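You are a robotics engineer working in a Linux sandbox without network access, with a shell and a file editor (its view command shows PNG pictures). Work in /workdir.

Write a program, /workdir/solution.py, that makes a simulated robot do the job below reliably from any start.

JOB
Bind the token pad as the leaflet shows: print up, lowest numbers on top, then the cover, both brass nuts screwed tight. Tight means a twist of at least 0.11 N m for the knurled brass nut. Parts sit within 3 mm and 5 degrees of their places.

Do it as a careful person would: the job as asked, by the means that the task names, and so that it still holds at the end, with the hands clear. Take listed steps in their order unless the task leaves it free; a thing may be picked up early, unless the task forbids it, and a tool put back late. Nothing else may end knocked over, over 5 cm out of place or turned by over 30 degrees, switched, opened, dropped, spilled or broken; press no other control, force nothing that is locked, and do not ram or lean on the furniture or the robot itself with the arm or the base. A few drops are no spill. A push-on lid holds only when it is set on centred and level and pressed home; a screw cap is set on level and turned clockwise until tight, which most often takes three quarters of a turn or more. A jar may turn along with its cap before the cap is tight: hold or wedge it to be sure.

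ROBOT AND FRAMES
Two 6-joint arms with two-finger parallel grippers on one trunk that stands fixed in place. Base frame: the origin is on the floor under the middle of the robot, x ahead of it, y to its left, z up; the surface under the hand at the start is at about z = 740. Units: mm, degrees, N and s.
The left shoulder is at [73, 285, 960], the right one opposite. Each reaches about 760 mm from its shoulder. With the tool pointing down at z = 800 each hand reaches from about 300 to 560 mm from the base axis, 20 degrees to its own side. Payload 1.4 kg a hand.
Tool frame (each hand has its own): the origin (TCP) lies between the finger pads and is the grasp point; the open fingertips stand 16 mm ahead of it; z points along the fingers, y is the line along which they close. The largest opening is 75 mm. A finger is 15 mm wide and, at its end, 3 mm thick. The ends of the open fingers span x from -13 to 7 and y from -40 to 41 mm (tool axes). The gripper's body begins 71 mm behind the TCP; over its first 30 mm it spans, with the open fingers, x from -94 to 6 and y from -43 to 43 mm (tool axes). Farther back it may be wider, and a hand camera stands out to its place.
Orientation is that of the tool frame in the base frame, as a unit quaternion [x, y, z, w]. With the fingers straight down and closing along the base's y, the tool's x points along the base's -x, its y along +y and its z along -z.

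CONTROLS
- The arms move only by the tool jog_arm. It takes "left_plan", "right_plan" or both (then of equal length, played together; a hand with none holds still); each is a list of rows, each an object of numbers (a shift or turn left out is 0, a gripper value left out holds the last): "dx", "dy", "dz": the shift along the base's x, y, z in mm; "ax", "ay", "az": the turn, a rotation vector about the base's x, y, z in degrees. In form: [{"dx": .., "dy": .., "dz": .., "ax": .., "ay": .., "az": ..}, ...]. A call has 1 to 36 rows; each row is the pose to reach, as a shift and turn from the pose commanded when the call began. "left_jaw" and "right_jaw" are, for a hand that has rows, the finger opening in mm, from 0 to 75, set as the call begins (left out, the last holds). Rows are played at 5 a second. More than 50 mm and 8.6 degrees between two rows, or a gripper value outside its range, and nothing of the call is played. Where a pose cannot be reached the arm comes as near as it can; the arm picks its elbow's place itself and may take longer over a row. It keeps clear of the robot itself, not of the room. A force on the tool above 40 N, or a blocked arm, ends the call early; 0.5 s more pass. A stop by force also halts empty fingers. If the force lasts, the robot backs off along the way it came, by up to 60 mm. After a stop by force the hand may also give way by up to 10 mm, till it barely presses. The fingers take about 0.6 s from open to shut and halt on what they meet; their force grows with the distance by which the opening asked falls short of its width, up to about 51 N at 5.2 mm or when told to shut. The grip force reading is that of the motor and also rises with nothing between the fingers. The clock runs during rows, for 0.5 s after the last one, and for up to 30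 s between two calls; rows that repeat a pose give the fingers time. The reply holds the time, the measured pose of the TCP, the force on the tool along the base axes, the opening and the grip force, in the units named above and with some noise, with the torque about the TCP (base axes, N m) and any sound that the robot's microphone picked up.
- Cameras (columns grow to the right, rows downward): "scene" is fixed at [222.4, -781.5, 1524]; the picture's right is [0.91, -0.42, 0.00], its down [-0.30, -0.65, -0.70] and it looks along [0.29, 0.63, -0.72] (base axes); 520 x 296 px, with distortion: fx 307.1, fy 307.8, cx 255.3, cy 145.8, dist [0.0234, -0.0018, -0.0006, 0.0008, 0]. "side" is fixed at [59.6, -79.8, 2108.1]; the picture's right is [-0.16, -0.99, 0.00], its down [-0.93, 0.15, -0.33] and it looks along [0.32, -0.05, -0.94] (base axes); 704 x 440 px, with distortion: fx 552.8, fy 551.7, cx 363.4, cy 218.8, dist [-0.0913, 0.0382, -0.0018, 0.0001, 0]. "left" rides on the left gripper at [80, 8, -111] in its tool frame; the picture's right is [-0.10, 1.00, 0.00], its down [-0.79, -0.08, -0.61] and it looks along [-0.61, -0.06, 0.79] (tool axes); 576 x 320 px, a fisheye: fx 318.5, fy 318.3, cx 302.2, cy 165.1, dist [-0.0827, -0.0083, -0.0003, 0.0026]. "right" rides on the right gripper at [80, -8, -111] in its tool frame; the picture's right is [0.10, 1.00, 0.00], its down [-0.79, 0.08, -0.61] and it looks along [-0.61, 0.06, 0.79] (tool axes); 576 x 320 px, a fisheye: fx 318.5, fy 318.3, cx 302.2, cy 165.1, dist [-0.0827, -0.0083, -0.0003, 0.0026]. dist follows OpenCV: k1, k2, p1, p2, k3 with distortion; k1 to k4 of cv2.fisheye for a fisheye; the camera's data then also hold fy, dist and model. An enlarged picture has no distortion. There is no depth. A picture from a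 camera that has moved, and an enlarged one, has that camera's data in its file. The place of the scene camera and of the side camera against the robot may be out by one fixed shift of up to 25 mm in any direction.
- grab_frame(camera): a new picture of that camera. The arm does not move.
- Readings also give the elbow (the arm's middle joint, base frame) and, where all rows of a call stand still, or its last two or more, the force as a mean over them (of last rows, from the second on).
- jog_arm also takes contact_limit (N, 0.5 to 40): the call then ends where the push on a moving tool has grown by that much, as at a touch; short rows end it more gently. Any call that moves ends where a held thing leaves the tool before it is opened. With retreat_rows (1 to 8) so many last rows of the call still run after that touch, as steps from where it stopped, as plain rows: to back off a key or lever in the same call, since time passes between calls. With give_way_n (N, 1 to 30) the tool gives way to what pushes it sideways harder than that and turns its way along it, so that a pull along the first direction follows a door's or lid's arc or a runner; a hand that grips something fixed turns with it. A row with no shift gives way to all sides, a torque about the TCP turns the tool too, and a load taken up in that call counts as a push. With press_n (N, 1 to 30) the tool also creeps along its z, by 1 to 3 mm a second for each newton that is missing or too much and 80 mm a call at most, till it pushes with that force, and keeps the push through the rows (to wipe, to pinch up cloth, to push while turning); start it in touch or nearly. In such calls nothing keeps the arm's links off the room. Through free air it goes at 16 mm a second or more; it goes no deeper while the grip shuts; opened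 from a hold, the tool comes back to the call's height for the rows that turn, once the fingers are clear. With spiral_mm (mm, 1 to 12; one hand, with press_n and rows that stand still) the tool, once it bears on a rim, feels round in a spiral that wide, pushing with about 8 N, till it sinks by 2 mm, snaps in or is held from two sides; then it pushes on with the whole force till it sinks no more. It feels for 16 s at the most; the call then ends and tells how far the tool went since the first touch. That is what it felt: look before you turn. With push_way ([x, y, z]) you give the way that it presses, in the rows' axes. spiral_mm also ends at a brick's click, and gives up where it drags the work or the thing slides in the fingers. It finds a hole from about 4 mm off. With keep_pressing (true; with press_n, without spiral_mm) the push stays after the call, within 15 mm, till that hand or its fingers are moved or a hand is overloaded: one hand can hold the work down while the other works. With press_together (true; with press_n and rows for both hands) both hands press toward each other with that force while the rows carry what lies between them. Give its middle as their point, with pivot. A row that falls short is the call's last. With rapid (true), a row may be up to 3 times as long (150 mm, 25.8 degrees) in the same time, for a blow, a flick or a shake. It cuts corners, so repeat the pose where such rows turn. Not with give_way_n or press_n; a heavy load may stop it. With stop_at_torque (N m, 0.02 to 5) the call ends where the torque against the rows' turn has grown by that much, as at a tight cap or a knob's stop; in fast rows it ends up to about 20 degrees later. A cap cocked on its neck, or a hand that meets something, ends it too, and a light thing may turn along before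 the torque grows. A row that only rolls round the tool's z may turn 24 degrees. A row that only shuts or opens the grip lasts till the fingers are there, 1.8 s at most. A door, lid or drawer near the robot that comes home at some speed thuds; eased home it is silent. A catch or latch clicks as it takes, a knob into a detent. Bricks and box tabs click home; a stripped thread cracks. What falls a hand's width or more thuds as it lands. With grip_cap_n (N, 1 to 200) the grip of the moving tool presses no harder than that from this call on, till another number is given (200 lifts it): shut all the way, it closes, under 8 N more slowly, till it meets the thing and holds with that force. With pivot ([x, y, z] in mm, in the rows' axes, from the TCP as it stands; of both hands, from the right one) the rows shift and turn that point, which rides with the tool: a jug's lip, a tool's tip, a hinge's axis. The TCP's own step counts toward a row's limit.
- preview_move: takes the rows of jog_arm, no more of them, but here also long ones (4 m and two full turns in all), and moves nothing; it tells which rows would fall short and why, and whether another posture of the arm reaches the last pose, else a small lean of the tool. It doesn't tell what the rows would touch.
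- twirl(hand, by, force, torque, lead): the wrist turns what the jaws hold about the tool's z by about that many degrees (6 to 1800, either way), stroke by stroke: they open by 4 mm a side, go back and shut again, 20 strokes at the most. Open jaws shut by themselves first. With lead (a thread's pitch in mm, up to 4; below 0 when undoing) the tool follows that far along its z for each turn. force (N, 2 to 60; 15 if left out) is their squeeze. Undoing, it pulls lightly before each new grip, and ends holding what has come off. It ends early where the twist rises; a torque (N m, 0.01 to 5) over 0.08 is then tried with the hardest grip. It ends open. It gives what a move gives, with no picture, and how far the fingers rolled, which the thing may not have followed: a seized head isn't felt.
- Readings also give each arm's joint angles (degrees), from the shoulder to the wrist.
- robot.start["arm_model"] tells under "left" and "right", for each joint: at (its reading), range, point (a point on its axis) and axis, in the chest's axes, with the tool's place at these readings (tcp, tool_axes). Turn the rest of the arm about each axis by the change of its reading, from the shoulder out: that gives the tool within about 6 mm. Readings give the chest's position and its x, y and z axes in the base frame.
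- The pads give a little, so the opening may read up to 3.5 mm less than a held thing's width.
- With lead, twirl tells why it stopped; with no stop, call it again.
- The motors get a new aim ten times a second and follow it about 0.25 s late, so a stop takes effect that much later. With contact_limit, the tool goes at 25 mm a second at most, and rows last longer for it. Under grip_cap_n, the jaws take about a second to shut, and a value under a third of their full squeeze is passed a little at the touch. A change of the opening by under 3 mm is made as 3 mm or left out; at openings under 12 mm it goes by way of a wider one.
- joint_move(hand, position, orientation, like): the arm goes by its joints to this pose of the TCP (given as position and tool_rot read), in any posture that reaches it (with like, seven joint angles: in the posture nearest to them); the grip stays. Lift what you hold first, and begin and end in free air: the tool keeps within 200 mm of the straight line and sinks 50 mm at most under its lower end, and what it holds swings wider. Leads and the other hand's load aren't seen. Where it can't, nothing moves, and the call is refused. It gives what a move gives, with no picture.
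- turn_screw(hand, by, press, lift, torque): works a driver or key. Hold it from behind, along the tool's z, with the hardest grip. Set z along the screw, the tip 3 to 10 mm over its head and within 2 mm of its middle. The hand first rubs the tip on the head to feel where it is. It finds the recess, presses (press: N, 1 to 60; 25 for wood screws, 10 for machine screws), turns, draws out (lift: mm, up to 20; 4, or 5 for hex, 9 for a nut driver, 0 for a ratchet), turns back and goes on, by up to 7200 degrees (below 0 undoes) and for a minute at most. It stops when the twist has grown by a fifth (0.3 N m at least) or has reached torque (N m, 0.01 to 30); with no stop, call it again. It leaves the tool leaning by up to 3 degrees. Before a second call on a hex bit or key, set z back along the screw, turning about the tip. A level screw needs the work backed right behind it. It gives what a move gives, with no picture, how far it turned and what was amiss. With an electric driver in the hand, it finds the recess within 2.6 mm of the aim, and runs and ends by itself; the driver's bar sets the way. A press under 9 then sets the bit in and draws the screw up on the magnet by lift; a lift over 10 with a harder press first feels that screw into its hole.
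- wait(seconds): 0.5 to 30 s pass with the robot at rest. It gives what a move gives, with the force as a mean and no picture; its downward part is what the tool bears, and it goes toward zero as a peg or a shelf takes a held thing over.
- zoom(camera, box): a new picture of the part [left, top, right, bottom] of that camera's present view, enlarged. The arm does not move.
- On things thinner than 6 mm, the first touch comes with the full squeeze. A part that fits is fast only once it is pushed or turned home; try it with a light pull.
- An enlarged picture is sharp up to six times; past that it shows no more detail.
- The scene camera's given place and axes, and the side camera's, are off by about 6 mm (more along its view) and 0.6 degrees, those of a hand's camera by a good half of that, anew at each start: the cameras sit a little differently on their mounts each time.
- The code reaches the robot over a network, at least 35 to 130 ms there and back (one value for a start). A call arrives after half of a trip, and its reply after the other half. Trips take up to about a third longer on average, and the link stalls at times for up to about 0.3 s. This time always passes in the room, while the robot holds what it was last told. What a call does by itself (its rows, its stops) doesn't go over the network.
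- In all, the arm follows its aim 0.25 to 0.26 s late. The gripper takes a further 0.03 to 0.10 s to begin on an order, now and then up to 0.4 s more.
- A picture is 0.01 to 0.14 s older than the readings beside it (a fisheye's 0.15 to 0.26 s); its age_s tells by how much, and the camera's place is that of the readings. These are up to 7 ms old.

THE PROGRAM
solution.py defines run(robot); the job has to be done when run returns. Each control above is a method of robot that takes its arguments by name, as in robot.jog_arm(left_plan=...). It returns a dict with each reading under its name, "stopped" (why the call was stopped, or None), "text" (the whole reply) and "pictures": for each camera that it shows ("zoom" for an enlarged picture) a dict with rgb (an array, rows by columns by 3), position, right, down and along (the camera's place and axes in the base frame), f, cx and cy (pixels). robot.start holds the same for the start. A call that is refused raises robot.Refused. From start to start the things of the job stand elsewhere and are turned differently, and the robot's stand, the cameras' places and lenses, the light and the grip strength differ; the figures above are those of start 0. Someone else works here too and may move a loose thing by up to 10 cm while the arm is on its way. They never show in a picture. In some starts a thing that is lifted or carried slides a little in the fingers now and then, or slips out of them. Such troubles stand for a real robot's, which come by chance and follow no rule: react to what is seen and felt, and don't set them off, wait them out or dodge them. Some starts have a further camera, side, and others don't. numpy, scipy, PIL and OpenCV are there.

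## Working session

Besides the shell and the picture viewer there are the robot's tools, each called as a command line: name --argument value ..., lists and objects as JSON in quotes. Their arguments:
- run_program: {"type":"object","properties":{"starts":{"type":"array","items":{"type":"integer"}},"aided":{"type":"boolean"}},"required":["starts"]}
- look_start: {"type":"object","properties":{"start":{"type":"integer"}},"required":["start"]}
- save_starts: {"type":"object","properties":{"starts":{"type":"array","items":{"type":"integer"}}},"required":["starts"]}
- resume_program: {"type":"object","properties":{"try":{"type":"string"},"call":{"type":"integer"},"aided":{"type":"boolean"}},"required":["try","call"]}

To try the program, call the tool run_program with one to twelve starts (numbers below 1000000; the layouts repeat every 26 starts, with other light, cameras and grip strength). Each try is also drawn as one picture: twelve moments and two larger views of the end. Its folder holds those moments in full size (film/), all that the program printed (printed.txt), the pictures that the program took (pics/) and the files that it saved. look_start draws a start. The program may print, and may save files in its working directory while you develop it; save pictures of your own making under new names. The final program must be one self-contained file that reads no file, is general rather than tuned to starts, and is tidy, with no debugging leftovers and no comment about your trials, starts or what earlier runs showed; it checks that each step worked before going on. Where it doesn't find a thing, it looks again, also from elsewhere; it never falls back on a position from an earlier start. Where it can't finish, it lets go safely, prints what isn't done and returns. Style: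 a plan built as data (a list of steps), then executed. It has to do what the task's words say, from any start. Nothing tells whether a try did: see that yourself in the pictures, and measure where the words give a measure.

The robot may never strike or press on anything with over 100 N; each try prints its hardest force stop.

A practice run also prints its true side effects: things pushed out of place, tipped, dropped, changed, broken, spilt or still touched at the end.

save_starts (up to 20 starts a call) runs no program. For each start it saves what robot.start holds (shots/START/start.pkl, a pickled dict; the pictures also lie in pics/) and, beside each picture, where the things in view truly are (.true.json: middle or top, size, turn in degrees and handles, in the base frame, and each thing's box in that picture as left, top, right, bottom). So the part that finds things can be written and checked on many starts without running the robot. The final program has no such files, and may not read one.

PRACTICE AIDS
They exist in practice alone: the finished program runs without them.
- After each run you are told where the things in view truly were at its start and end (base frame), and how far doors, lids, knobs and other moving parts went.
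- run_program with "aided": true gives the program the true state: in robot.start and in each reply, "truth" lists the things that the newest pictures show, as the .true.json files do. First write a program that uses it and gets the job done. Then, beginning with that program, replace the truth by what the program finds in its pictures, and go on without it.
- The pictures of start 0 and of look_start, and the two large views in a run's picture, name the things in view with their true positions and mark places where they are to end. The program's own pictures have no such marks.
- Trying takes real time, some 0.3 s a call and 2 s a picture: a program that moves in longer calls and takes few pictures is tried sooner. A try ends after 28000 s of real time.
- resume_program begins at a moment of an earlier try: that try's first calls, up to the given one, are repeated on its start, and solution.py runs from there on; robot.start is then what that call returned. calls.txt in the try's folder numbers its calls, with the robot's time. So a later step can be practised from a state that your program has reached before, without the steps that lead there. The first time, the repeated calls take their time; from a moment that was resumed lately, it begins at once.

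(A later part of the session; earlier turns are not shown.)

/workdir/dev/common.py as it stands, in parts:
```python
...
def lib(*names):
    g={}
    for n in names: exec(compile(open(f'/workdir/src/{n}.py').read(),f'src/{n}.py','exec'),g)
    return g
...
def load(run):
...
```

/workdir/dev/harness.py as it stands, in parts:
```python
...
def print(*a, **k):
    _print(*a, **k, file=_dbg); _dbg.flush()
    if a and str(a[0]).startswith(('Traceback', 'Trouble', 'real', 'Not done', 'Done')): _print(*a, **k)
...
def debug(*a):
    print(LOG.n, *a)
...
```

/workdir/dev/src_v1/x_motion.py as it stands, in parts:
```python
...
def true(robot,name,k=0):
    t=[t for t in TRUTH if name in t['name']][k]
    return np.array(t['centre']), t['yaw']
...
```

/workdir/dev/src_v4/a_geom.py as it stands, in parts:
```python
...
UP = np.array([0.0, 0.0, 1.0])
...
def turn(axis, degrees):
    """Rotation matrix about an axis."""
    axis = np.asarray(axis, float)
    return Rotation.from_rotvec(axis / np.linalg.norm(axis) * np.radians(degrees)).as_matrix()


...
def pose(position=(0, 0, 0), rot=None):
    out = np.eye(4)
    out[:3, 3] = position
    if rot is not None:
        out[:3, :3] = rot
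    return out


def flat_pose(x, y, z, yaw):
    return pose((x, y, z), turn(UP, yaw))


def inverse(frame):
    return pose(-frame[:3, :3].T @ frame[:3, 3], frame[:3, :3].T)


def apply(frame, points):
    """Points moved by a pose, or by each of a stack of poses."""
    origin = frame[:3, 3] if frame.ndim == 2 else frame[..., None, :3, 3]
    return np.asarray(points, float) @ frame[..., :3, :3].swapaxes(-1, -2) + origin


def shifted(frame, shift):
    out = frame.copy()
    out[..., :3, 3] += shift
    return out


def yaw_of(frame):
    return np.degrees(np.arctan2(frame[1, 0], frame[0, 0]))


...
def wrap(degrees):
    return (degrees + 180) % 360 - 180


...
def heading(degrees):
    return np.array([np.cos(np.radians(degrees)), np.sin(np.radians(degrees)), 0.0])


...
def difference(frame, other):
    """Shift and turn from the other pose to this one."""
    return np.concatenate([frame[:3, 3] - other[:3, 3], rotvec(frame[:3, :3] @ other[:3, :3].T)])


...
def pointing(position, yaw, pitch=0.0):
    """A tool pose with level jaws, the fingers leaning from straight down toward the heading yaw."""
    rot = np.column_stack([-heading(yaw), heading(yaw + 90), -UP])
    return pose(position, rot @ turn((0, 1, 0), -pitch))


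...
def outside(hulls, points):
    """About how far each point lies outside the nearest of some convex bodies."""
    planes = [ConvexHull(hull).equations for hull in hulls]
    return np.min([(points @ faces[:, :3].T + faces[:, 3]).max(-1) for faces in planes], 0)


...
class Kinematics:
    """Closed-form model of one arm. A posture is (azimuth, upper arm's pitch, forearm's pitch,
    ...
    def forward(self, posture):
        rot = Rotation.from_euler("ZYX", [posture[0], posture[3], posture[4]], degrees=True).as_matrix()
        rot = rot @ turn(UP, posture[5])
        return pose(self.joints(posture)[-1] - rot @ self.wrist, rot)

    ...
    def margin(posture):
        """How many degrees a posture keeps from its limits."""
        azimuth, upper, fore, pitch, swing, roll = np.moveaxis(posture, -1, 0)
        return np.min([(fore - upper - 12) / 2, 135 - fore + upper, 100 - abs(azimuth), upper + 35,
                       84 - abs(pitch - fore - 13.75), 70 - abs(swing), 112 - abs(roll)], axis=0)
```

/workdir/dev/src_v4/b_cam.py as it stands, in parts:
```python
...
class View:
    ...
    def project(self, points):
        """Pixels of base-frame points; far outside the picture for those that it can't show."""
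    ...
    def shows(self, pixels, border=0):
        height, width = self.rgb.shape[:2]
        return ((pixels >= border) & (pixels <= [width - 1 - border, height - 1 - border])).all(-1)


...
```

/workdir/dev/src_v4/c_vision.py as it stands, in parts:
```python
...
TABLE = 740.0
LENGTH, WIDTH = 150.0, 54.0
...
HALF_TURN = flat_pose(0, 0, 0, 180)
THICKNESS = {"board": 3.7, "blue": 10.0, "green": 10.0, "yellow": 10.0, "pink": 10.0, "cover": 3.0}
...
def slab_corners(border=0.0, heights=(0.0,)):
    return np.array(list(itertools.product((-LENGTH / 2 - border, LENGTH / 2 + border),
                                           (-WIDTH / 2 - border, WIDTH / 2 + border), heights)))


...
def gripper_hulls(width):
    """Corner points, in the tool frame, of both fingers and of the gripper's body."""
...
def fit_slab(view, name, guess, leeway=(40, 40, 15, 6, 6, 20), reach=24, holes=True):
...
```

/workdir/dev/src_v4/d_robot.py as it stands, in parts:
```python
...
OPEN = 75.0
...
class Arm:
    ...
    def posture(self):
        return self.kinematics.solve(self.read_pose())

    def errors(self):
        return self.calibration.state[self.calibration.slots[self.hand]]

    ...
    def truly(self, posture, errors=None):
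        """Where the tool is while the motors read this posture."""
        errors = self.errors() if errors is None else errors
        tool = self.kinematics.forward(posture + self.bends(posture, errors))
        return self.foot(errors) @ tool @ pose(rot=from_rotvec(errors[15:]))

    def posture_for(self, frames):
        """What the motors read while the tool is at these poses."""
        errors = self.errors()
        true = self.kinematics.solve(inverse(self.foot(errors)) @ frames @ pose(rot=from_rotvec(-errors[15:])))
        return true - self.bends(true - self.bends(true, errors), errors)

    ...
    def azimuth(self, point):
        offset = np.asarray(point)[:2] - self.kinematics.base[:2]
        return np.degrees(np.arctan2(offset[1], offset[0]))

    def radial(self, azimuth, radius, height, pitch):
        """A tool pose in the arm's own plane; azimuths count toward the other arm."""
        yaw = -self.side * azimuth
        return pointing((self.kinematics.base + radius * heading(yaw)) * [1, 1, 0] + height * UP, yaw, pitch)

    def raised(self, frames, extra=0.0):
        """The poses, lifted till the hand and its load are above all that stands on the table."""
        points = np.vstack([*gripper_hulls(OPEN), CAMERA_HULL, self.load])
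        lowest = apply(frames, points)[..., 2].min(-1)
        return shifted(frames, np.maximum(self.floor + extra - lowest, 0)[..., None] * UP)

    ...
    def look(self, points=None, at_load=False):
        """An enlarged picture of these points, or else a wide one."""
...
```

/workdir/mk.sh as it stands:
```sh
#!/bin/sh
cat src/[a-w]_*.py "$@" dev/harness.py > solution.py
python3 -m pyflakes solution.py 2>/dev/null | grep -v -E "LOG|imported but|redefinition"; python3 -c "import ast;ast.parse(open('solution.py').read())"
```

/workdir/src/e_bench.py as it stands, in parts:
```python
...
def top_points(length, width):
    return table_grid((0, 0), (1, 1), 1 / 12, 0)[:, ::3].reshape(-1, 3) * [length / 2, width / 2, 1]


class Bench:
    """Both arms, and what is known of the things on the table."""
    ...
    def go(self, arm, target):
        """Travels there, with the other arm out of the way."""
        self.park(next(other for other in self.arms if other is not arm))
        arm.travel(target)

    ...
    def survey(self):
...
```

```bash
cd /workdir && grep -E "SEE|CAL" runs/044_start47/dbg.txt | cut -c1-190 | head -40
```

```text
0 CAL [ 0.08  1.07  0.61  4.58  0.45 -2.19  0.32  0.58  0.62 -0.38  6.01  2.4   0.11 -0.64 -1.29  0.11  0.18  0.05]
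3 SEE 120 0 -130 True [-0.96  0.28 -0.41] [ 0.34 -0.26 -0.02] [ 35.8  17.8   0.  116.2  39.8  88.3 -82.2] [ 35.8  17.8 120.2 173.8  -1.6 -82.1]
6 SEE 120 0 -90 True [-1.27  0.23 -0.34] [ 0.36  0.24 -0.05] [ 34.7  25.3   0.  105.8  42.8  87.9 -83. ] [ 34.7  25.3 117.3 173.9  -2.1 -83.1]
9 SEE 120 0 -50 True [-1.04  0.11 -0.98] [ 0.47 -0.28  0.06] [ 34.1  33.3   0.   93.4  47.2  88.  -83.7] [ 34.   33.3 113.  173.8  -2.  -83.7]
12 SEE 120 0 -20 True [-0.93  0.45 -2.38] [ 0.89 -0.1   0.04] [ 33.5  39.1   0.   83.   51.4  88.2 -84.3] [ 33.5  39.  108.3 173.3  -1.8 -84.3]
15 SEE 120 0 10 True [ 2.32 -0.32 -1.5 ] [0.67 0.01 0.05] [ 33.1  46.3   0.   71.1  56.9  88.1 -84.6] [ 33.1  46.3 103.5 174.2  -2.  -84.6]
18 SEE 120 0 30 True [ 6.77 -1.43  0.37] [ 0.05 -2.39  0.21] [ 33.2  51.6   0.   61.   61.   88.6 -84.6] [ 33.2  51.6  98.8 173.6  -1.4 -84.6]
22 SEE 120 0 45 True [10.05 -1.82  0.66] [ 0.09 -0.81  0.31] [ 32.7  55.9   0.   53.3  64.6  87.8 -85.1] [ 32.7  55.9  95.4 173.8  -2.2 -85.1]
25 SEE 120 6 -130 True [-1.05  0.09  0.44] [ 0.24 -0.08  0.03] [ 36.   13.6   0.  123.3  30.8  88.9 -81.9] [ 36.1  13.6 123.1 167.7  -1.1 -81.8]
28 SEE 120 6 -90 True [-0.71  0.17 -0.6 ] [ 0.33 -0.3  -0.01] [ 34.7  20.5   0.  113.1  34.   88.5 -82.7] [ 34.7  20.6 119.8 167.7  -1.6 -82.7]
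31 SEE 120 6 -50 True [-1.05  0.53 -0.99] [0.28 0.13 0.08] [ 34.1  28.2   0.  101.6  37.7  88.4 -83.7] [ 34.1  28.2 116.  167.5  -1.6 -83.8]
34 SEE 120 6 -20 True [-1.33  0.49 -1.62] [0.59 1.2  0.13] [ 34.   34.3   0.   92.   41.6  88.9 -83.7] [ 34.   34.2 112.6 167.9  -1.2 -83.8]
37 SEE 120 6 10 True [-1.01  0.71 -2.24] [ 0.65 -0.08  0.05] [ 33.2  40.5   0.   81.3  46.   88.2 -84.3] [ 33.1  40.5 107.9 167.8  -1.9 -84.4]
40 SEE 120 6 30 True [ 1.31 -0.32 -1.33] [ 0.69 -0.25  0.07] [ 33.2  44.8   0.   73.6  49.1  88.6 -84.3] [ 33.2  44.8 104.7 167.5  -1.4 -84.4]
43 SEE 120 6 45 True [ 4.62 -0.74 -0.84] [ 0.33 -0.83  0.23] [ 32.9  48.9   0.   66.   52.8  88.7 -84.7] [ 32.9  48.8 101.1 167.6  -1.3 -84.7]
46 SEE 120 -6 -130 True [-2.66  0.23  0.13] [ 0.2   0.51 -0.15] [ 35.   22.9   0.  110.5  46.7  87.2 -83.2] [ 35.   22.9 119.6 180.1  -2.7 -83.2]
49 SEE 120 -6 -90 True [-2.33 -0.05  0.06] [ 0.52  1.34 -0.05] [ 34.7  30.3   0.   98.4  51.1  87.6 -83.1] [ 34.7  30.4 114.9 179.8  -2.4 -83.1]
52 SEE 120 -6 -50 True [-1.69  0.46 -1.46] [0.21 2.34 0.11] [ 33.6  38.3   0.   84.9  56.3  87.8 -84.4] [ 33.6  38.4 109.5 179.6  -2.2 -84.4]
55 SEE 120 -6 -20 True [ 0.85 -0.2  -1.57] [ 0.6  -0.23  0.1 ] [ 33.5  45.3   0.   72.7  62.1  87.6 -84.3] [ 33.5  45.2 104.3 180.   -2.4 -84.3]
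58 SEE 120 -6 10 True [ 6.65 -1.43 -0.1 ] [ 0.3  -0.66  0.16] [ 33.1  52.8   0.   59.   67.7  87.8 -84.9] [ 33.1  52.8  97.9 179.5  -2.1 -84.9]
61 SEE 120 -6 30 True [12.45 -2.38  2.27] [ 0.23 -1.75  0.29] [ 32.7  59.7   0.   46.4  73.9  87.8 -85.3] [ 32.8  59.8  92.3 180.   -2.2 -85.2]
65 SEE 120 -6 45 True [17.55 -3.57  3.64] [-0.37 -1.21  0.51] [ 32.8  66.3   0.   34.6  79.1  87.7 -85.2] [ 32.8  66.3  87.1 180.   -2.3 -85.1]
69 SEE 30 0 -130 False [-6.35 -1.89  4.1 ] [0.12 1.39 0.25] [ 28.2  25.3   0.  104.6  43.2  88.8   0.5] [ 28.2  25.3 116.2 173.1  -1.2   0.5]
72 SEE 30 0 -90 False [  0.35 -16.76  -2.18] [ 0.19 -0.27  0.17] [27.8 33.4  0.  92.9 47.2 88.1  0.1] [ 27.8  33.4 112.5 173.5  -1.9   0.1]
75 SEE 30 0 -50 True [ 0.31 -0.13 -0.64] [0.11 0.1  0.11] [28.1 42.1  0.  78.3 53.1 88.6  0.3] [ 28.1  42.2 106.6 173.6  -1.3   0.3]
78 SEE 30 0 -20 True [ 5.32 -1.15  0.73] [-0.03 -0.06  0.27] [27.7 49.4  0.  65.7 58.5 87.9  0. ] [ 27.7  49.4 101.3 173.6  -2.1  -0. ]
81 SEE 30 0 10 True [13.08 -2.41  2.13] [-0.19 -0.66  0.43] [27.9 58.4  0.  48.3 66.6 88.4 -0.2] [ 27.9  58.4  92.9 173.3  -1.7  -0.3]
```

```bash
cd /workdir && cat > dev/x3.py <<'P'


def run(robot):
    b = Bench(robot)
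    b.survey()
    for arm in b.arms:
        debug('CAL', arm.hand, arm.errors())
        cands = [(abs(np.linalg.norm((f[:3, 3] - arm.kinematics.base)[:2]) - 450) + 2 * max(abs(arm.azimuth(f[:3, 3])) - 55, 0), n) for n, f in b.slabs.items() if n != 'cover']
        name = min(cands)[1]
        pad = b.slabs[name]
        az = arm.azimuth(pad[:3, 3]); out = heading(az)
        for r in (340, 380, 410, 440, 460, 480, 495, 510, 525):
            t = pointing(arm.kinematics.base * [1, 1, 0] + 835 * UP + r * out, az - arm.side * 85)
            if arm.margin(t) < 2:
                continue
            b.go(arm, t)
            view = arm.look(apply(pad, slab_corners(22, (0, 30))))
            fit = fit_slab(view, name, pad, (60, 60, 30, 6, 6, 20), 48)
            fit = fit_slab(view, name, fit.frame, (60, 60, 30, 6, 6, 20), 8)
            d = difference(fit.frame, pad); R = turn(UP, -az)
            debug('SEE', name, round(az), r, fit.good, R @ d[:3], R @ d[3:], arm.posture().round(1))
P
./mk.sh dev/x3.py
```

```text
(no output)
```

run_program --starts '[47,33,36,41,42,43]'

```text
start 47: the program ran to its end; ended at 186 s after 157 calls; force stops 0; side effects: none; picture: runs/045_start47/film.png
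truly, at the start (base frame, mm): back board middle [463.0, 4.0, 767.0], turned -91.0 degrees; blue token wad middle [619.0, 367.0, 745.0], turned -17.0 degrees; green token wad middle [333.0, -40.0, 745.0], turned -103.0 degrees; yellow token wad middle [376.0, 205.0, 745.0], turned -62.0 degrees; pink token wad middle [644.0, -168.0, 745.0], turned 90.0 degrees; red pad cover middle [603.0, 35.0, 755.0], turned -103.0 degrees; knurled brass nut middle [512.0, 199.0, 745.0], turned -40.0 degrees; knurled brass nut middle [411.0, -136.0, 745.0], turned 117.0 degrees; cover rest middle [603.0, 35.0, 747.0], turned -103.0 degrees
truly, at the end (base frame, mm): back board middle [463.0, 4.0, 767.0], turned -91.0 degrees; blue token wad middle [619.0, 367.0, 745.0], turned -17.0 degrees; green token wad middle [333.0, -40.0, 745.0], turned -103.0 degrees; yellow token wad middle [376.0, 205.0, 745.0], turned -62.0 degrees; pink token wad middle [644.0, -168.0, 745.0], turned 90.0 degrees; red pad cover middle [603.0, 35.0, 755.0], turned -103.0 degrees; knurled brass nut middle [512.0, 199.0, 745.0], turned -40.0 degrees; knurled brass nut middle [411.0, -136.0, 745.0], turned 117.0 degrees; cover rest middle [603.0, 35.0, 747.0], turned -103.0 degrees; leaflet middle [822.0, 43.0, 873.0], turned -89.0 degrees
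real 195 calls 157

start 33: the program ran to its end; ended at 162 s after 133 calls; force stops 0; side effects: none; picture: runs/045_start33/film.png
truly, at the start (base frame, mm): back board middle [545.0, -218.0, 767.0], turned -58.0 degrees; blue token wad middle [693.0, 317.0, 745.0], turned -72.0 degrees; green token wad middle [459.0, -35.0, 745.0], turned -54.0 degrees; yellow token wad middle [543.0, 173.0, 745.0], turned -139.0 degrees; pink token wad middle [415.0, -384.0, 745.0], turned 84.0 degrees; red pad cover middle [578.0, -26.0, 755.0], turned -87.0 degrees; knurled brass nut middle [390.0, 358.0, 745.0], turned 106.0 degrees; knurled brass nut middle [610.0, -364.0, 745.0], turned -57.0 degrees; cover rest middle [578.0, -26.0, 747.0], turned -87.0 degrees
truly, at the end (base frame, mm): back board middle [545.0, -218.0, 767.0], turned -58.0 degrees; blue token wad middle [693.0, 317.0, 745.0], turned -72.0 degrees; green token wad middle [459.0, -35.0, 745.0], turned -54.0 degrees; yellow token wad middle [543.0, 173.0, 745.0], turned -139.0 degrees; pink token wad middle [415.0, -384.0, 745.0], turned 84.0 degrees; red pad cover middle [578.0, -26.0, 755.0], turned -87.0 degrees; knurled brass nut middle [390.0, 358.0, 745.0], turned 106.0 degrees; knurled brass nut middle [610.0, -364.0, 745.0], turned -57.0 degrees; cover rest middle [578.0, -26.0, 747.0], turned -87.0 degrees; leaflet middle [865.0, 52.0, 873.0], turned -93.0 degrees
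real 167 calls 133

start 36: the program ran to its end; ended at 158 s after 132 calls; force stops 0; side effects: none; picture: runs/045_start36/film.png
truly, at the start (base frame, mm): back board middle [576.0, -227.0, 767.0], turned -127.0 degrees; blue token wad middle [321.0, 37.0, 745.0], turned -40.0 degrees; green token wad middle [324.0, -187.0, 745.0], turned 150.0 degrees; yellow token wad middle [274.0, 238.0, 745.0], turned -125.0 degrees; pink token wad middle [367.0, -422.0, 745.0], turned -163.0 degrees; red pad cover middle [555.0, 57.0, 755.0], turned -93.0 degrees; knurled brass nut middle [481.0, -26.0, 745.0], turned -72.0 degrees; knurled brass nut middle [482.0, -250.0, 745.0], turned 176.0 degrees; cover rest middle [555.0, 57.0, 747.0], turned -93.0 degrees
truly, at the end (base frame, mm): back board middle [576.0, -227.0, 767.0], turned -127.0 degrees; blue token wad middle [321.0, 37.0, 745.0], turned -40.0 degrees; green token wad middle [324.0, -187.0, 745.0], turned 150.0 degrees; yellow token wad middle [274.0, 238.0, 745.0], turned -125.0 degrees; pink token wad middle [367.0, -422.0, 745.0], turned -163.0 degrees; red pad cover middle [555.0, 57.0, 755.0], turned -93.0 degrees; knurled brass nut middle [481.0, -26.0, 745.0], turned -72.0 degrees; knurled brass nut middle [482.0, -250.0, 745.0], turned 176.0 degrees; cover rest middle [555.0, 57.0, 747.0], turned -93.0 degrees
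real 169 calls 132

start 41: the program ran to its end; ended at 148 s after 126 calls; force stops 0; side effects: none; picture: runs/045_start41/film.png
truly, at the start (base frame, mm): back board middle [400.0, -106.0, 767.0], turned -121.0 degrees; blue token wad middle [571.0, 44.0, 745.0], turned -75.0 degrees; green token wad middle [483.0, -292.0, 745.0], turned 29.0 degrees; yellow token wad middle [563.0, 222.0, 745.0], turned 64.0 degrees; pink token wad middle [682.0, -454.0, 745.0], turned -176.0 degrees; red pad cover middle [664.0, -89.0, 755.0], turned -93.0 degrees; knurled brass nut middle [394.0, 76.0, 745.0], turned 125.0 degrees; knurled brass nut middle [663.0, -270.0, 745.0], turned 132.0 degrees
truly, at the end (base frame, mm): back board middle [400.0, -106.0, 767.0], turned -121.0 degrees; blue token wad middle [571.0, 44.0, 745.0], turned -75.0 degrees; green token wad middle [483.0, -292.0, 745.0], turned 29.0 degrees; yellow token wad middle [563.0, 222.0, 745.0], turned 64.0 degrees; pink token wad middle [682.0, -454.0, 745.0], turned -176.0 degrees; red pad cover middle [664.0, -89.0, 755.0], turned -93.0 degrees; knurled brass nut middle [394.0, 76.0, 745.0], turned 125.0 degrees; knurled brass nut middle [663.0, -270.0, 745.0], turned 132.0 degrees; cover rest middle [664.0, -89.0, 747.0], turned -93.0 degrees; leaflet middle [860.0, -184.0, 873.0], turned -88.0 degrees
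real 159 calls 126

start 42: the program ran to its end; ended at 161 s after 137 calls; force stops 0; side effects: none; picture: runs/045_start42/film.png
truly, at the start (base frame, mm): back board middle [519.0, -85.0, 767.0], turned -76.0 degrees; blue token wad middle [336.0, 141.0, 745.0], turned 133.0 degrees; green token wad middle [351.0, -183.0, 745.0], turned -19.0 degrees; yellow token wad middle [376.0, -30.0, 745.0], turned 108.0 degrees; pink token wad middle [549.0, -299.0, 745.0], turned 61.0 degrees; red pad cover middle [611.0, -73.0, 755.0], turned -92.0 degrees; knurled brass nut middle [498.0, 126.0, 745.0], turned 97.0 degrees; knurled brass nut middle [669.0, -332.0, 745.0], turned 136.0 degrees; cover rest middle [611.0, -73.0, 747.0], turned -92.0 degrees
truly, at the end (base frame, mm): back board middle [519.0, -85.0, 767.0], turned -76.0 degrees; blue token wad middle [336.0, 141.0, 745.0], turned 133.0 degrees; green token wad middle [351.0, -183.0, 745.0], turned -19.0 degrees; yellow token wad middle [376.0, -30.0, 745.0], turned 108.0 degrees; pink token wad middle [549.0, -299.0, 745.0], turned 61.0 degrees; red pad cover middle [611.0, -73.0, 755.0], turned -92.0 degrees; knurled brass nut middle [498.0, 126.0, 745.0], turned 97.0 degrees; knurled brass nut middle [669.0, -332.0, 745.0], turned 136.0 degrees; cover rest middle [611.0, -73.0, 747.0], turned -92.0 degrees; leaflet middle [793.0, -46.0, 873.0], turned -101.0 degrees
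real 175 calls 137

start 43: the program ran to its end; ended at 155 s after 131 calls; force stops 0; side effects: none; picture: runs/045_start43/film.png
truly, at the start (base frame, mm): back board middle [516.0, -98.0, 767.0], turned -119.0 degrees; blue token wad middle [578.0, 242.0, 745.0], turned -112.0 degrees; green token wad middle [317.0, -237.0, 745.0], turned 26.0 degrees; yellow token wad middle [424.0, 82.0, 745.0], turned -112.0 degrees; pink token wad middle [535.0, -440.0, 745.0], turned 53.0 degrees; red pad cover middle [683.0, -171.0, 755.0], turned -65.0 degrees; knurled brass nut middle [380.0, 249.0, 745.0], turned -68.0 degrees; knurled brass nut middle [519.0, -207.0, 745.0], turned 57.0 degrees
truly, at the end (base frame, mm): back board middle [516.0, -98.0, 767.0], turned -119.0 degrees; blue token wad middle [578.0, 242.0, 745.0], turned -112.0 degrees; green token wad middle [317.0, -237.0, 745.0], turned 26.0 degrees; yellow token wad middle [424.0, 82.0, 745.0], turned -112.0 degrees; pink token wad middle [535.0, -440.0, 745.0], turned 53.0 degrees; red pad cover middle [683.0, -171.0, 755.0], turned -65.0 degrees; knurled brass nut middle [380.0, 249.0, 745.0], turned -68.0 degrees; knurled brass nut middle [519.0, -207.0, 745.0], turned 57.0 degrees; cover rest middle [683.0, -171.0, 747.0], turned -65.0 degrees; leaflet middle [867.0, -213.0, 873.0], turned -93.0 degrees
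real 168 calls 131
```

```bash
cd /workdir && for d in runs/045_*; do echo $d; grep -E "SEE|CAL" $d/dbg.txt | sed 's/  */ /g; s/\[ /[/g' | awk '/CAL/{print; next} {print $3,$5,$6,$7,$8,$9,$10,$11,$12,"bend",$15-$14}' | cut -c1-150; done | head -130
```

```text
runs/045_start33
85 CAL left [-0.46 -0.03 0.07 -1.24 -1.05 -1.07 0.21 0.06 0.61 -0.05 -8.94 -1.46 -0.36 -0.12 -0.63 -0.05 -0.1 -0.01]
yellow 340 True [1.92 -0.68 1.72] [-0.38 -0.22 -0.13] bend 93.1
yellow 380 True [1.36 -0.69 2.28] [-0.34 -0.17 -0.12] bend 80.8
yellow 410 True [1.7 -0.73 2.22] [-0.39 -0.32 -0.09] bend 71.3
yellow 440 True [1.69 -0.53 2.51] [-0.34 -0.38 -0. bend 46.6
yellow 460 True [1.54 -0.75 2.56] [-0.32 -0.45 -0.01] bend 50.2
yellow 480 True [1.2 -0.76 3.33] [-0.24 -0.84 0.06] bend 37.8
yellow 495 True [1.34 -0.39 3.56] [-0.15 -0.9 0.07] bend 26.8
107 CAL right [-0.06 0.32 0.32 3.08 1.13 -3.12 0.17 0.32 0.96 -0.06 8.98 1.46 0.09 -0.32 -0.5 0.01 0.06 -0.03]
green 340 True [1.02 0.08 0.18] [0.29 -0.27 0.11] bend 96.8
green 380 True [1.05 0.09 0.09] [0.3 -0.28 0.12] bend 85.8
green 410 True [1.14 -0.09 -0.13] [0.36 -0.28 0.11] bend 75.5
green 440 True [1.48 0.27 0.07] [0.22 -0.13 0.08] bend 65.5
green 460 True [1.65 0.48 -0.07] [0.37 -0.06 0.1 bend 46.9
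green 480 True [2.05 0.38 -0.12] [0.41 -0.32 0.09] bend 46.5
green 495 True [4.06 -0.21 0.22] [0.37 -0.6 0.11] bend 38.2
green 510 True [8.7 -1.71 0.81] [0.15 -0.63 0.16] bend 27.7
runs/045_start36
83 CAL left [0.23 0.15 0.1 -1.33 0.58 -0.4 0.05 0.1 0.52 0.03 1.85 1.49 -0.45 0.09 -0.88 0.02 -0.08 -0. ]
blue 340 True [-0.07 0.84 0.11] [0.11 -0.01 0.09] bend 95.7
blue 380 True [0.19 1.28 0.75] [0.13 0. 0.07] bend 83.3
blue 410 True [0.41 1.13 0.9 ] [0.13 0.01 bend 38.1
blue 440 True [0.47 1.2 1.3 ] [0.08 0.07 bend 44.6
blue 460 True [0.55 1.19 1.5 ] [0.07 0.08 bend 49.4
blue 480 True [0.49 1.15 1.57] [-0.01 0.05 0.03] bend 43.5
blue 495 True [0.33 1.18 1.7 ] [-0.06 0.06 bend 60.6
blue 510 True [0.75 1.1 1.65] [-0.06 0.03 0.06] bend 19.5
108 CAL right [-0.13 0.26 -0.06 -1.61 -0.88 0.12 0.17 -0.07 0.59 -0.01 -1.88 -1.5 -0.19 -0.26 -0.66 0.05 -0.16 -0.02]
blue 340 True [1.44 0.02 -0.08] [-0.03 0.08 0.1 bend 24.7
blue 380 True [2.02 0.18 0.26] [-0.14 -0.24 0.09] bend 82.9
blue 410 True [1.71 0.23 -0.27] [-0.09 -0.13 0.12] bend 73.2
blue 440 True [1.94 0.15 0.26] [-0.01 -0.35 0.09] bend 61.7
blue 460 True [2.12 0.24 0.19] [0.01 -0.35 0.11] bend 52.7
blue 480 True [1.76 0.18 0.72] [-0.09 -0.56 0.12] bend 41.8
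blue 495 True [2.43 -0.03 0.77] [-0.16 -0.56 0.14] bend 31.1
runs/045_start41
80 CAL left [0.01 0.13 0.04 -1.55 -0.72 -0.2 0.03 0.04 -0.1 0.03 -4.61 0.51 -0.42 0.38 -0.71 -0.04 -0.01 0. ]
yellow 340 True [-1.04 -0.36 -0.13] [-0.07 0.52 -0.09] bend 94.2
yellow 380 True [-0.97 0.18 0.5 ] [-0.07 0.55 bend 33
yellow 410 True [-0.46 -0.38 1. ] [-0.04 0.45 bend 39
yellow 440 True [-0.51 -0.12 1.75] [-0.13 0.47 -0.14] bend 60.4
yellow 460 True [-0.56 0.02 2.07] [-0.18 0.48 -0.12] bend 51.3
yellow 480 True [-0.42 0.1 2.42] [-0.19 0.39 -0.14] bend 40.7
yellow 495 True [-0.5 0.07 2.75] [-0.18 0.38 -0.12] bend 30.1
101 CAL right [-0.22 0.45 -0.21 0.75 -1.2 0.53 -0.03 -0.21 0.5 0.02 4.6 -0.52 0.62 -0.14 -0.29 -0.05 0.01 0. ]
green 340 True [-0.75 -1.07 -0.38] [-0.27 0.57 -0.04] bend 97.2
green 380 True [-0.91 -1.15 0.44] [-0.26 0.64 -0.04] bend 85.9
green 410 True [-0.58 -0.87 0.48] [0.11 0.38 -0.14] bend 75.8
green 440 True [-0.71 -0.74 0.64] [-0.07 0.34 -0.09] bend 65.1
green 460 True [-0.75 -0.71 0.94] [-0.06 0.33 -0.1 bend 47.7
green 480 True [-0.72 -0.43 1.32] [-0.07 0.28 -0.09] bend 46.2
green 495 True [-0.54 -0.57 1.55] [-0.14 0.27 -0.07] bend 37
green 510 True [-0.89 -0.53 1.9 ] [-0.12 0.28 bend 64.8
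runs/045_start42
88 CAL left [0.3 0.07 0.26 -0.15 -0.65 4.86 0.14 0.26 0.69 -0.09 0.54 -0.84 -0.39 0.15 -0.95 0.04 -0.02 0.03]
yellow 340 True [-0.78 0.5 2.35] [0.19 -0.33 -0.1 bend 24
yellow 380 True [-0.56 0.81 3.02] [0.21 -0.34 -0.1 bend 31.8
yellow 410 True [-0.41 0.77 2.82] [0.19 -0.38 -0.07] bend 73.8
yellow 440 True [-0.35 0.8 3.05] [0.18 -0.41 -0.09] bend 62.4
yellow 460 True [0.03 1.13 3.02] [0.24 -0.33 -0.09] bend 54.2
yellow 480 True [0.36 1.09 3.23] [0.24 -0.29 -0.11] bend 43.8
yellow 495 True [0.42 1.1 3.22] [0.22 -0.34 -0.13] bend 32.8
yellow 510 True [0.85 0.96 3.2 ] [0.22 -0.31 bend 66.9
112 CAL right [-0.17 0.56 0.14 -0.21 -1.32 2.33 0.17 0.13 0.5 0.03 -0.46 0.84 -0.18 -0.28 -0.99 -0.11 -0.05 0.04]
yellow 340 True [0.47 -0.27 1.45] [0.43 0.59 -0.08] bend 95.1
yellow 380 True [0.44 -0.54 0.99] [0.64 1.3 -0.1 bend 31.3
yellow 410 True [0.53 -0.34 1.02] [-0.03 -0.67 -0.14] bend 73.7
yellow 440 True [0.58 -0.11 1.25] [-0.14 -0.63 -0.11] bend 63
yellow 460 True [0.5 -0. 1.07] [-0.12 -0.66 -0.13] bend 54.2
yellow 480 True [0.61 0.11 1.01] [-0.11 -0.59 -0.12] bend 43.1
yellow 495 True [0.47 0.08 1.25] [-0.1 -0.61 -0.11] bend 33.9
yellow 510 True [0.34 -0.13 1.54] [-0.12 -0.61 -0.09] bend 20.3
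runs/045_start43
84 CAL left [0.34 -0.04 0.46 0.72 0.18 0.38 0.11 0.44 0.85 0.08 -1.67 2.34 -0.74 -0.04 -0.84 -0.01 -0.28 0.01]
yellow 340 True [1.8 0.84 1.23] [0.04 -0.67 -0.08] bend 94.5
yellow 380 True [2. 0.75 1.24] [0.19 -0.51 -0.07] bend 81.6
yellow 410 True [1.99 0.86 1.49] [0.09 -0.35 -0.08] bend 72.1
yellow 440 True [2.55 1.01 1.33] [0.09 -0.28 -0.05] bend 60.1
yellow 460 True [2.59 1.07 1.42] [0.04 -0.37 -0.01] bend 51.3
yellow 480 True [2.57 1.11 1.35] [-0.04 -0.41 -0.01] bend 40.5
yellow 495 True [3.02 1.2 1.37] [-0.04 -0.48 -0.02] bend 30
105 CAL right [-0.35 0.4 0.31 2.05 -2.91 -0.93 0.09 0.31 0.64 0.26 1.7 -2.34 -0.2 -0.01 -0.85 0.05 -0.03 -0.05]
pink 340 True [-1.04 0.21 -0.67] [-0.03 0.15 0.02] bend 95.3
pink 380 True [-0.85 0.21 -0.16] [-0.02 0.16 -0.03] bend 84.1
pink 410 True [-0.9 0.29 0.04] [0.02 0.17 -0.03] bend 73.3
pink 440 True [-0.72 0.02 0.43] [-0.07 0.22 -0.09] bend 63.1
pink 460 True [-0.29 0.07 0.33] [-0.17 -0.33 -0.1 bend 49
pink 480 True [0.21 0.1 0.65] [-0.24 -0.25 -0.09] bend 44.3
pink 495 True [0.71 0.42 1.19] [-0.32 -0.08 -0.05] bend 34.3
pink 510 True [5.1 0.61 2.87] [-0.19 -0.15 -0.03] bend 21.7
runs/045_start47
106 CAL left [-0.45 0.2 0.32 2.29 -2.05 0.23 -0.19 0.32 0.75 -0.29 -6.22 -2.39 -0.15 0.1 -0.65 -0.21 -0.09 0.04]
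green 340 True [0.9 0.87 1.76] [0.31 -0.81 -0.02] bend 94.7
green 380 True [1.2 0.81 1.79] [0.65 -1.09 -0.04] bend 82.2
green 410 True [1.48 0.67 1.8 ] [0.33 -0.8 bend 38
green 440 True [1.78 0.63 2. ] [0.54 -1.11 bend 44.9
green 460 True [1.92 0.42 2.08] [0.54 -1.18 -0.01] bend 51.5
green 480 True [2.42 0.62 2.22] [0.54 -1.16 -0.01] bend 41.2
green 495 True [3.37 0.61 2.48] [0.59 -1.13 -0.03] bend 31.2
131 CAL right [0.11 1.1 0.52 4.79 0.48 -2.1 -0.16 0.53 0.65 -0.01 6.28 2.39 -0.26 -0.64 -1.29 0.08 0.06 -0.04]
board 340 True [0.69 0.67 -0.3 ] [0.91 -0.17 bend 22
board 380 True [0.93 0.89 -0.72] [0.96 -0.33 0. bend 30.1
board 410 True [0.59 1.31 -0.36] [1.14 -0.25 -0.05] bend 75.2
board 440 False [0.63 1.09 0.52] [0.42 -0.64 -0.08] bend 63.5
board 460 True [2.27 0.52 0.9 ] [0.32 -0.71 bend 47.2
board 480 True [6.67 -1.13 2.56] [-0.61 -1.8 0.05] bend 46
board 495 True [10.36 -3.06 3.97] [-0.59 -1.73 0.18] bend 36.7
board 510 True [16.19 -5.2 5.55] [-0.78 -2.11 0.33] bend 24.6
```

```bash
cd /workdir && ls shots | head -30 | tr '\n' ' '; python3 - <<'P'
import json,glob
f=glob.glob('shots/21/pics/*scene*.true.json') or glob.glob('shots/21/**/*.true.json',recursive=True)
print(f[:2]); d=json.load(open(f[0])); print(json.dumps(d)[:900])
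P
cat > dev/x4.py <<'P'


def run(robot):
    import pickle
    b = Bench(robot)
    b.survey()
    rng = np.random.default_rng(1)
    data = []
    slabs = dict(b.slabs)
    for arm in b.arms:
        n = 0
        for _ in range(3000):
            az, r, h = rng.uniform(-25, 62), rng.uniform(260, 660), rng.uniform(815, 900)
            pitch = rng.choice([0, 0, 0, 15, 30, 42]); roll = rng.uniform(-100, 100) if pitch < 20 else rng.uniform(-35, 35)
            t = arm.radial(az, r, h, 0); t = arm.raised(pointing(t[:3, 3], yaw_of(t) + 180 + roll, pitch))
            if arm.margin(t) < 3 or arm.margin(shifted(t, 18 * UP)) < 0: continue
            q = arm.posture_for(t)
            if q[2] - q[1] > 65 and rng.random() < 0.55: continue
            seen = []
            for name, f in slabs.items():
                if name == 'cover': continue
                local = apply(inverse(t) @ f, top_points(LENGTH, WIDTH)[::7])
                eye = arm.lens.pose[:3, 3]
                sights = eye + np.linspace(0.2, 1, 25)[:, None, None] * (local - eye)
                free = (outside(gripper_hulls(OPEN), sights).min(0) > 3) & arm.lens.shows(arm.lens.project(local), 12)
                d = np.linalg.norm(local.mean(0) - eye)
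                if free.mean() > 0.85 and d < 380: seen.append((d, name))
            if not seen: continue
            try:
                b.go(arm, t)
            except Trouble as e:
                debug('T', e); continue
            for _, name in sorted(seen)[:2]:
                view = arm.look(apply(slabs[name], slab_corners(28, (0, 30 if name == 'board' else 0))))
                fit = fit_slab(view, name, slabs[name], (60, 60, 30, 6, 6, 20), 48)
                fit = fit_slab(view, name, fit.frame, (60, 60, 30, 6, 6, 20), 48)
                fit = fit_slab(view, name, fit.frame, (60, 60, 30, 6, 6, 20), 8)
                if fit.good:
                    data.append(dict(hand=arm.hand, name=name, posture=view.posture, in_tool=inverse(arm.truly(view.posture)) @ fit.frame,
                                     cov=fit.covariance, support=fit.support, frame=fit.frame, call=LOG.n))
            n += 1
            if n >= 45: break
    pickle.dump(dict(data=data, slabs=slabs, cal=b.calibration.state, kin={a.hand: vars(a.kinematics) for a in b.arms}), open('data.pkl', 'wb'))
    print('Done', len(data))
P
./mk.sh dev/x4.py
```

```text
0 1 10 11 12 13 14 15 16 17 18 19 2 20 21 22 23 24 25 26 27 3 4 5 6 7 8 9 ['shots/21/pics/000_scene.true.json']
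{"time_s": 0.0, "things": [{"name": "back board", "centre": [463.0, 4.0, 767.0], "size": [150.0, 54.0, 55.0], "yaw": -91.0, "tilt": 0, "foot_top_z": [740.0, 795.0], "box": [200, 115, 237, 149]}, {"name": "blue token wad", "centre": [619.0, 367.0, 745.0], "size": [150.0, 54.0, 10.0], "yaw": -17.0, "tilt": 0, "foot_top_z": [740.0, 750.0], "box": [211, 216, 275, 255]}, {"name": "green token wad", "centre": [333.0, -40.0, 745.0], "size": [150.0, 54.0, 10.0], "yaw": -103.0, "tilt": 0, "foot_top_z": [740.0, 750.0], "box": [227, 99, 256, 127]}, {"name": "yellow token wad", "centre": [376.0, 205.0, 745.0], "size": [150.0, 54.0, 10.0], "yaw": -62.0, "tilt": 0, "foot_top_z": [740.0, 750.0], "box": [250, 142, 301, 169]}, {"name": "pink token wad", "centre": [644.0, -168.0, 745.0], "size": [150.0, 54.0, 10.0], "yaw": 90.0, "tilt": 0, "foot_top_z": [740.0, 750.0], "box": [131, 114, 163, 144]}, {"name
```

run_program --starts '[47,33,43,42]'

```text
start 47: the program ran to its end; ended at 649 s after 398 calls; force stops 0; side effects: none; picture: runs/046_start47/film.png
truly, at the start (base frame, mm): back board middle [463.0, 4.0, 767.0], turned -91.0 degrees; blue token wad middle [619.0, 367.0, 745.0], turned -17.0 degrees; green token wad middle [333.0, -40.0, 745.0], turned -103.0 degrees; yellow token wad middle [376.0, 205.0, 745.0], turned -62.0 degrees; pink token wad middle [644.0, -168.0, 745.0], turned 90.0 degrees; red pad cover middle [603.0, 35.0, 755.0], turned -103.0 degrees; knurled brass nut middle [512.0, 199.0, 745.0], turned -40.0 degrees; knurled brass nut middle [411.0, -136.0, 745.0], turned 117.0 degrees; cover rest middle [603.0, 35.0, 747.0], turned -103.0 degrees
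truly, at the end (base frame, mm): back board middle [463.0, 4.0, 767.0], turned -91.0 degrees; blue token wad middle [619.0, 367.0, 745.0], turned -17.0 degrees; green token wad middle [333.0, -40.0, 745.0], turned -103.0 degrees; yellow token wad middle [376.0, 205.0, 745.0], turned -62.0 degrees; pink token wad middle [644.0, -168.0, 745.0], turned 90.0 degrees; red pad cover middle [603.0, 35.0, 755.0], turned -103.0 degrees; knurled brass nut middle [512.0, 199.0, 745.0], turned -40.0 degrees; knurled brass nut middle [411.0, -136.0, 745.0], turned 117.0 degrees; cover rest middle [603.0, 35.0, 747.0], turned -103.0 degrees
Done 99
real 533 calls 398

start 33: the program ran to its end; ended at 648 s after 370 calls; force stops 0; side effects: none; picture: runs/046_start33/film.png
truly, at the start (base frame, mm): back board middle [545.0, -218.0, 767.0], turned -58.0 degrees; blue token wad middle [693.0, 317.0, 745.0], turned -72.0 degrees; green token wad middle [459.0, -35.0, 745.0], turned -54.0 degrees; yellow token wad middle [543.0, 173.0, 745.0], turned -139.0 degrees; pink token wad middle [415.0, -384.0, 745.0], turned 84.0 degrees; red pad cover middle [578.0, -26.0, 755.0], turned -87.0 degrees; knurled brass nut middle [390.0, 358.0, 745.0], turned 106.0 degrees; knurled brass nut middle [610.0, -364.0, 745.0], turned -57.0 degrees; cover rest middle [578.0, -26.0, 747.0], turned -87.0 degrees
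truly, at the end (base frame, mm): back board middle [545.0, -218.0, 767.0], turned -58.0 degrees; blue token wad middle [693.0, 317.0, 745.0], turned -72.0 degrees; green token wad middle [459.0, -35.0, 745.0], turned -54.0 degrees; yellow token wad middle [543.0, 173.0, 745.0], turned -139.0 degrees; pink token wad middle [415.0, -384.0, 745.0], turned 84.0 degrees; red pad cover middle [578.0, -26.0, 755.0], turned -87.0 degrees; knurled brass nut middle [390.0, 358.0, 745.0], turned 106.0 degrees; knurled brass nut middle [610.0, -364.0, 745.0], turned -57.0 degrees; cover rest middle [578.0, -26.0, 747.0], turned -87.0 degrees
Done 94
real 517 calls 370

start 43: the program ran to its end; ended at 624 s after 372 calls; force stops 0; side effects: none; picture: runs/046_start43/film.png
truly, at the start (base frame, mm): back board middle [516.0, -98.0, 767.0], turned -119.0 degrees; blue token wad middle [578.0, 242.0, 745.0], turned -112.0 degrees; green token wad middle [317.0, -237.0, 745.0], turned 26.0 degrees; yellow token wad middle [424.0, 82.0, 745.0], turned -112.0 degrees; pink token wad middle [535.0, -440.0, 745.0], turned 53.0 degrees; red pad cover middle [683.0, -171.0, 755.0], turned -65.0 degrees; knurled brass nut middle [380.0, 249.0, 745.0], turned -68.0 degrees; knurled brass nut middle [519.0, -207.0, 745.0], turned 57.0 degrees
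truly, at the end (base frame, mm): back board middle [516.0, -98.0, 767.0], turned -119.0 degrees; blue token wad middle [578.0, 242.0, 745.0], turned -112.0 degrees; green token wad middle [317.0, -237.0, 745.0], turned 26.0 degrees; yellow token wad middle [424.0, 82.0, 745.0], turned -112.0 degrees; pink token wad middle [535.0, -440.0, 745.0], turned 53.0 degrees; red pad cover middle [683.0, -171.0, 755.0], turned -65.0 degrees; knurled brass nut middle [380.0, 249.0, 745.0], turned -68.0 degrees; knurled brass nut middle [519.0, -207.0, 745.0], turned 57.0 degrees; cover rest middle [683.0, -171.0, 747.0], turned -65.0 degrees; leaflet middle [867.0, -213.0, 873.0], turned -93.0 degrees
Done 98
real 501 calls 372

start 42: the program ran to its end; ended at 619 s after 391 calls; force stops 0; side effects: none; picture: runs/046_start42/film.png
truly, at the start (base frame, mm): back board middle [519.0, -85.0, 767.0], turned -76.0 degrees; blue token wad middle [336.0, 141.0, 745.0], turned 133.0 degrees; green token wad middle [351.0, -183.0, 745.0], turned -19.0 degrees; yellow token wad middle [376.0, -30.0, 745.0], turned 108.0 degrees; pink token wad middle [549.0, -299.0, 745.0], turned 61.0 degrees; red pad cover middle [611.0, -73.0, 755.0], turned -92.0 degrees; knurled brass nut middle [498.0, 126.0, 745.0], turned 97.0 degrees; knurled brass nut middle [669.0, -332.0, 745.0], turned 136.0 degrees; cover rest middle [611.0, -73.0, 747.0], turned -92.0 degrees
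truly, at the end (base frame, mm): back board middle [519.0, -85.0, 767.0], turned -76.0 degrees; blue token wad middle [336.0, 141.0, 745.0], turned 133.0 degrees; green token wad middle [351.0, -183.0, 745.0], turned -19.0 degrees; yellow token wad middle [376.0, -30.0, 745.0], turned 108.0 degrees; pink token wad middle [549.0, -299.0, 745.0], turned 61.0 degrees; red pad cover middle [611.0, -73.0, 755.0], turned -92.0 degrees; knurled brass nut middle [498.0, 126.0, 745.0], turned 97.0 degrees; knurled brass nut middle [669.0, -332.0, 745.0], turned 136.0 degrees; cover rest middle [611.0, -73.0, 747.0], turned -92.0 degrees; leaflet middle [793.0, -46.0, 873.0], turned -101.0 degrees
Done 110
real 517 calls 391
```

```bash
cd /workdir/dev && cat common.py | head -30; cat > t_model0.py <<'P'
from common import *
import json,pickle,sys
G=lib('a_geom','b_cam','c_vision','d_robot'); globals().update(G)
np.set_printoptions(suppress=True,precision=1,linewidth=170)
def get(s):
    D=pickle.load(open(f'/workdir/runs/046_start{s}/data.pkl','rb'))
    T={}
    import glob
    for f in glob.glob(f'/workdir/shots/{s%26}/pics/*.true.json'):
        for t in json.load(open(f))['things']:
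            for n in THICKNESS:
                if n in t['name'] and 'rest' not in t['name']:
                    F=flat_pose(*t['centre'][:2],TABLE+THICKNESS[n],t['yaw'])
                    if abs(wrap(yaw_of(F)-yaw_of(D['slabs'][n])))>90: F=F@HALF_TURN
                    T[n]=F
    K={}
    for h,k in D['kin'].items():
        K[h]=Kinematics.__new__(Kinematics); vars(K[h]).update(k)
    return D,T,K
if __name__=='__main__':
    D,T,K=get(int(sys.argv[1])); h=sys.argv[2]
    rows=[]
    for d in D['data']:
        if d['hand']!=h: continue
        q=d['posture']; read=K[h].forward(q); true=T[d['name']]@inverse(d['in_tool'])
        e=difference(true,read); R=turn(UP,-q[0])
        rows.append((q[2]-q[1],q,R@e[:3],R@e[3:],np.sqrt(np.diag(d['cov']))[3:].max(),np.linalg.norm(d['in_tool'][:3,3])))
    for r in sorted(rows,key=lambda r:-r[0]):
        if r[4]<0.22: print(f'{r[0]:4.0f}',r[1].round(),r[2],r[3],f'{r[4]:.2f} {r[5]:.0f}')
P
python3 t_model0.py 47 right
```

```text
import pickle, json, glob, os, sys
def lib(*names):
    g={}
    for n in names: exec(compile(open(f'/workdir/src/{n}.py').read(),f'src/{n}.py','exec'),g)
    return g
def shot(s):
    d=pickle.load(open(f'/workdir/shots/{s}/start.pkl','rb'))
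    T={}
    for f in glob.glob(f'/workdir/shots/{s}/pics/*.true.json'):
        for t in json.load(open(f))['things']: T[(t['name'],tuple(t['centre']))]=t
    return d,list(T.values())
def load(run):
    import cv2
    d=glob.glob(f'/workdir/runs/{run}*')[0]
    L=pickle.load(open(d+'/log.pkl','rb'))
    files=sorted([f for f in glob.glob(d+'/pics/*.png') if not os.path.basename(f).startswith('000_')], key=lambda f:int(os.path.basename(f).split('_')[0]))
    ps=[p for n,k,r in L[1:] for c,p in r.get('pictures',{}).items()]
    if len(ps)!=len(files): print('picture count differs',len(ps),len(files))
    for p,f in zip(ps[::-1],files[::-1]): p['file']=f
    for c,p in L[0][2]['pictures'].items(): p['file']=d+f'/pics/000_{c}.png'
    return L
def pic(L,n,cam=None):
    import cv2
    ps=L[n][2]['pictures']; p=dict(ps[cam] if cam else list(ps.values())[0])
    p['rgb']=cv2.imread(p['file'])[:,:,::-1].copy()
    return p
 104 [ 18.  19. 123. 174.  -2. -81.] [-0.9 -7.8 -4.1] [-2.   5.6  2.3] 0.21 275
  98 [ 36.  19. 117. 135. -22. -21.] [  1.  -17.  -22.9] [-3.2  5.9  1.5] 0.20 244
  77 [ 33.  40. 117. 137. -24. -24.] [  0.  -16.3 -21.8] [-3.2  5.9  1.4] 0.18 229
  75 [  8.  28. 103. 163. -12. -40.] [-0.1 -3.8 -6.5] [-2.1  5.8  2.1] 0.20 284
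  67 [ -2.  41. 109. 139. -26. -28.] [  0.1   0.3 -16.1] [-2.4  5.3  1.1] 0.19 148
  62 [ -3.  41. 103. 150. -19. -30.] [ -3.   -0.1 -12.9] [-2.2  5.6  1.5] 0.22 177
  53 [ -7.  45.  99. 174.  -1.  27.] [-7.9  0.5 -3.6] [-0.9  6.   2.1] 0.21 243
  43 [ 49.  47.  91. 173.  -2. -41.] [ -9.5 -20.1  -8.9] [-2.1  7.   2.4] 0.22 234
  33 [ 48.  55.  88. 174.  -2. -58.] [-13.7 -16.8 -10.7] [-1.9  7.1  2.2] 0.19 218
  20 [ 38.  64.  83. 149. -18. -28.] [-17.6 -13.2 -24.9] [-2.3  7.   1.3] 0.22 214
```

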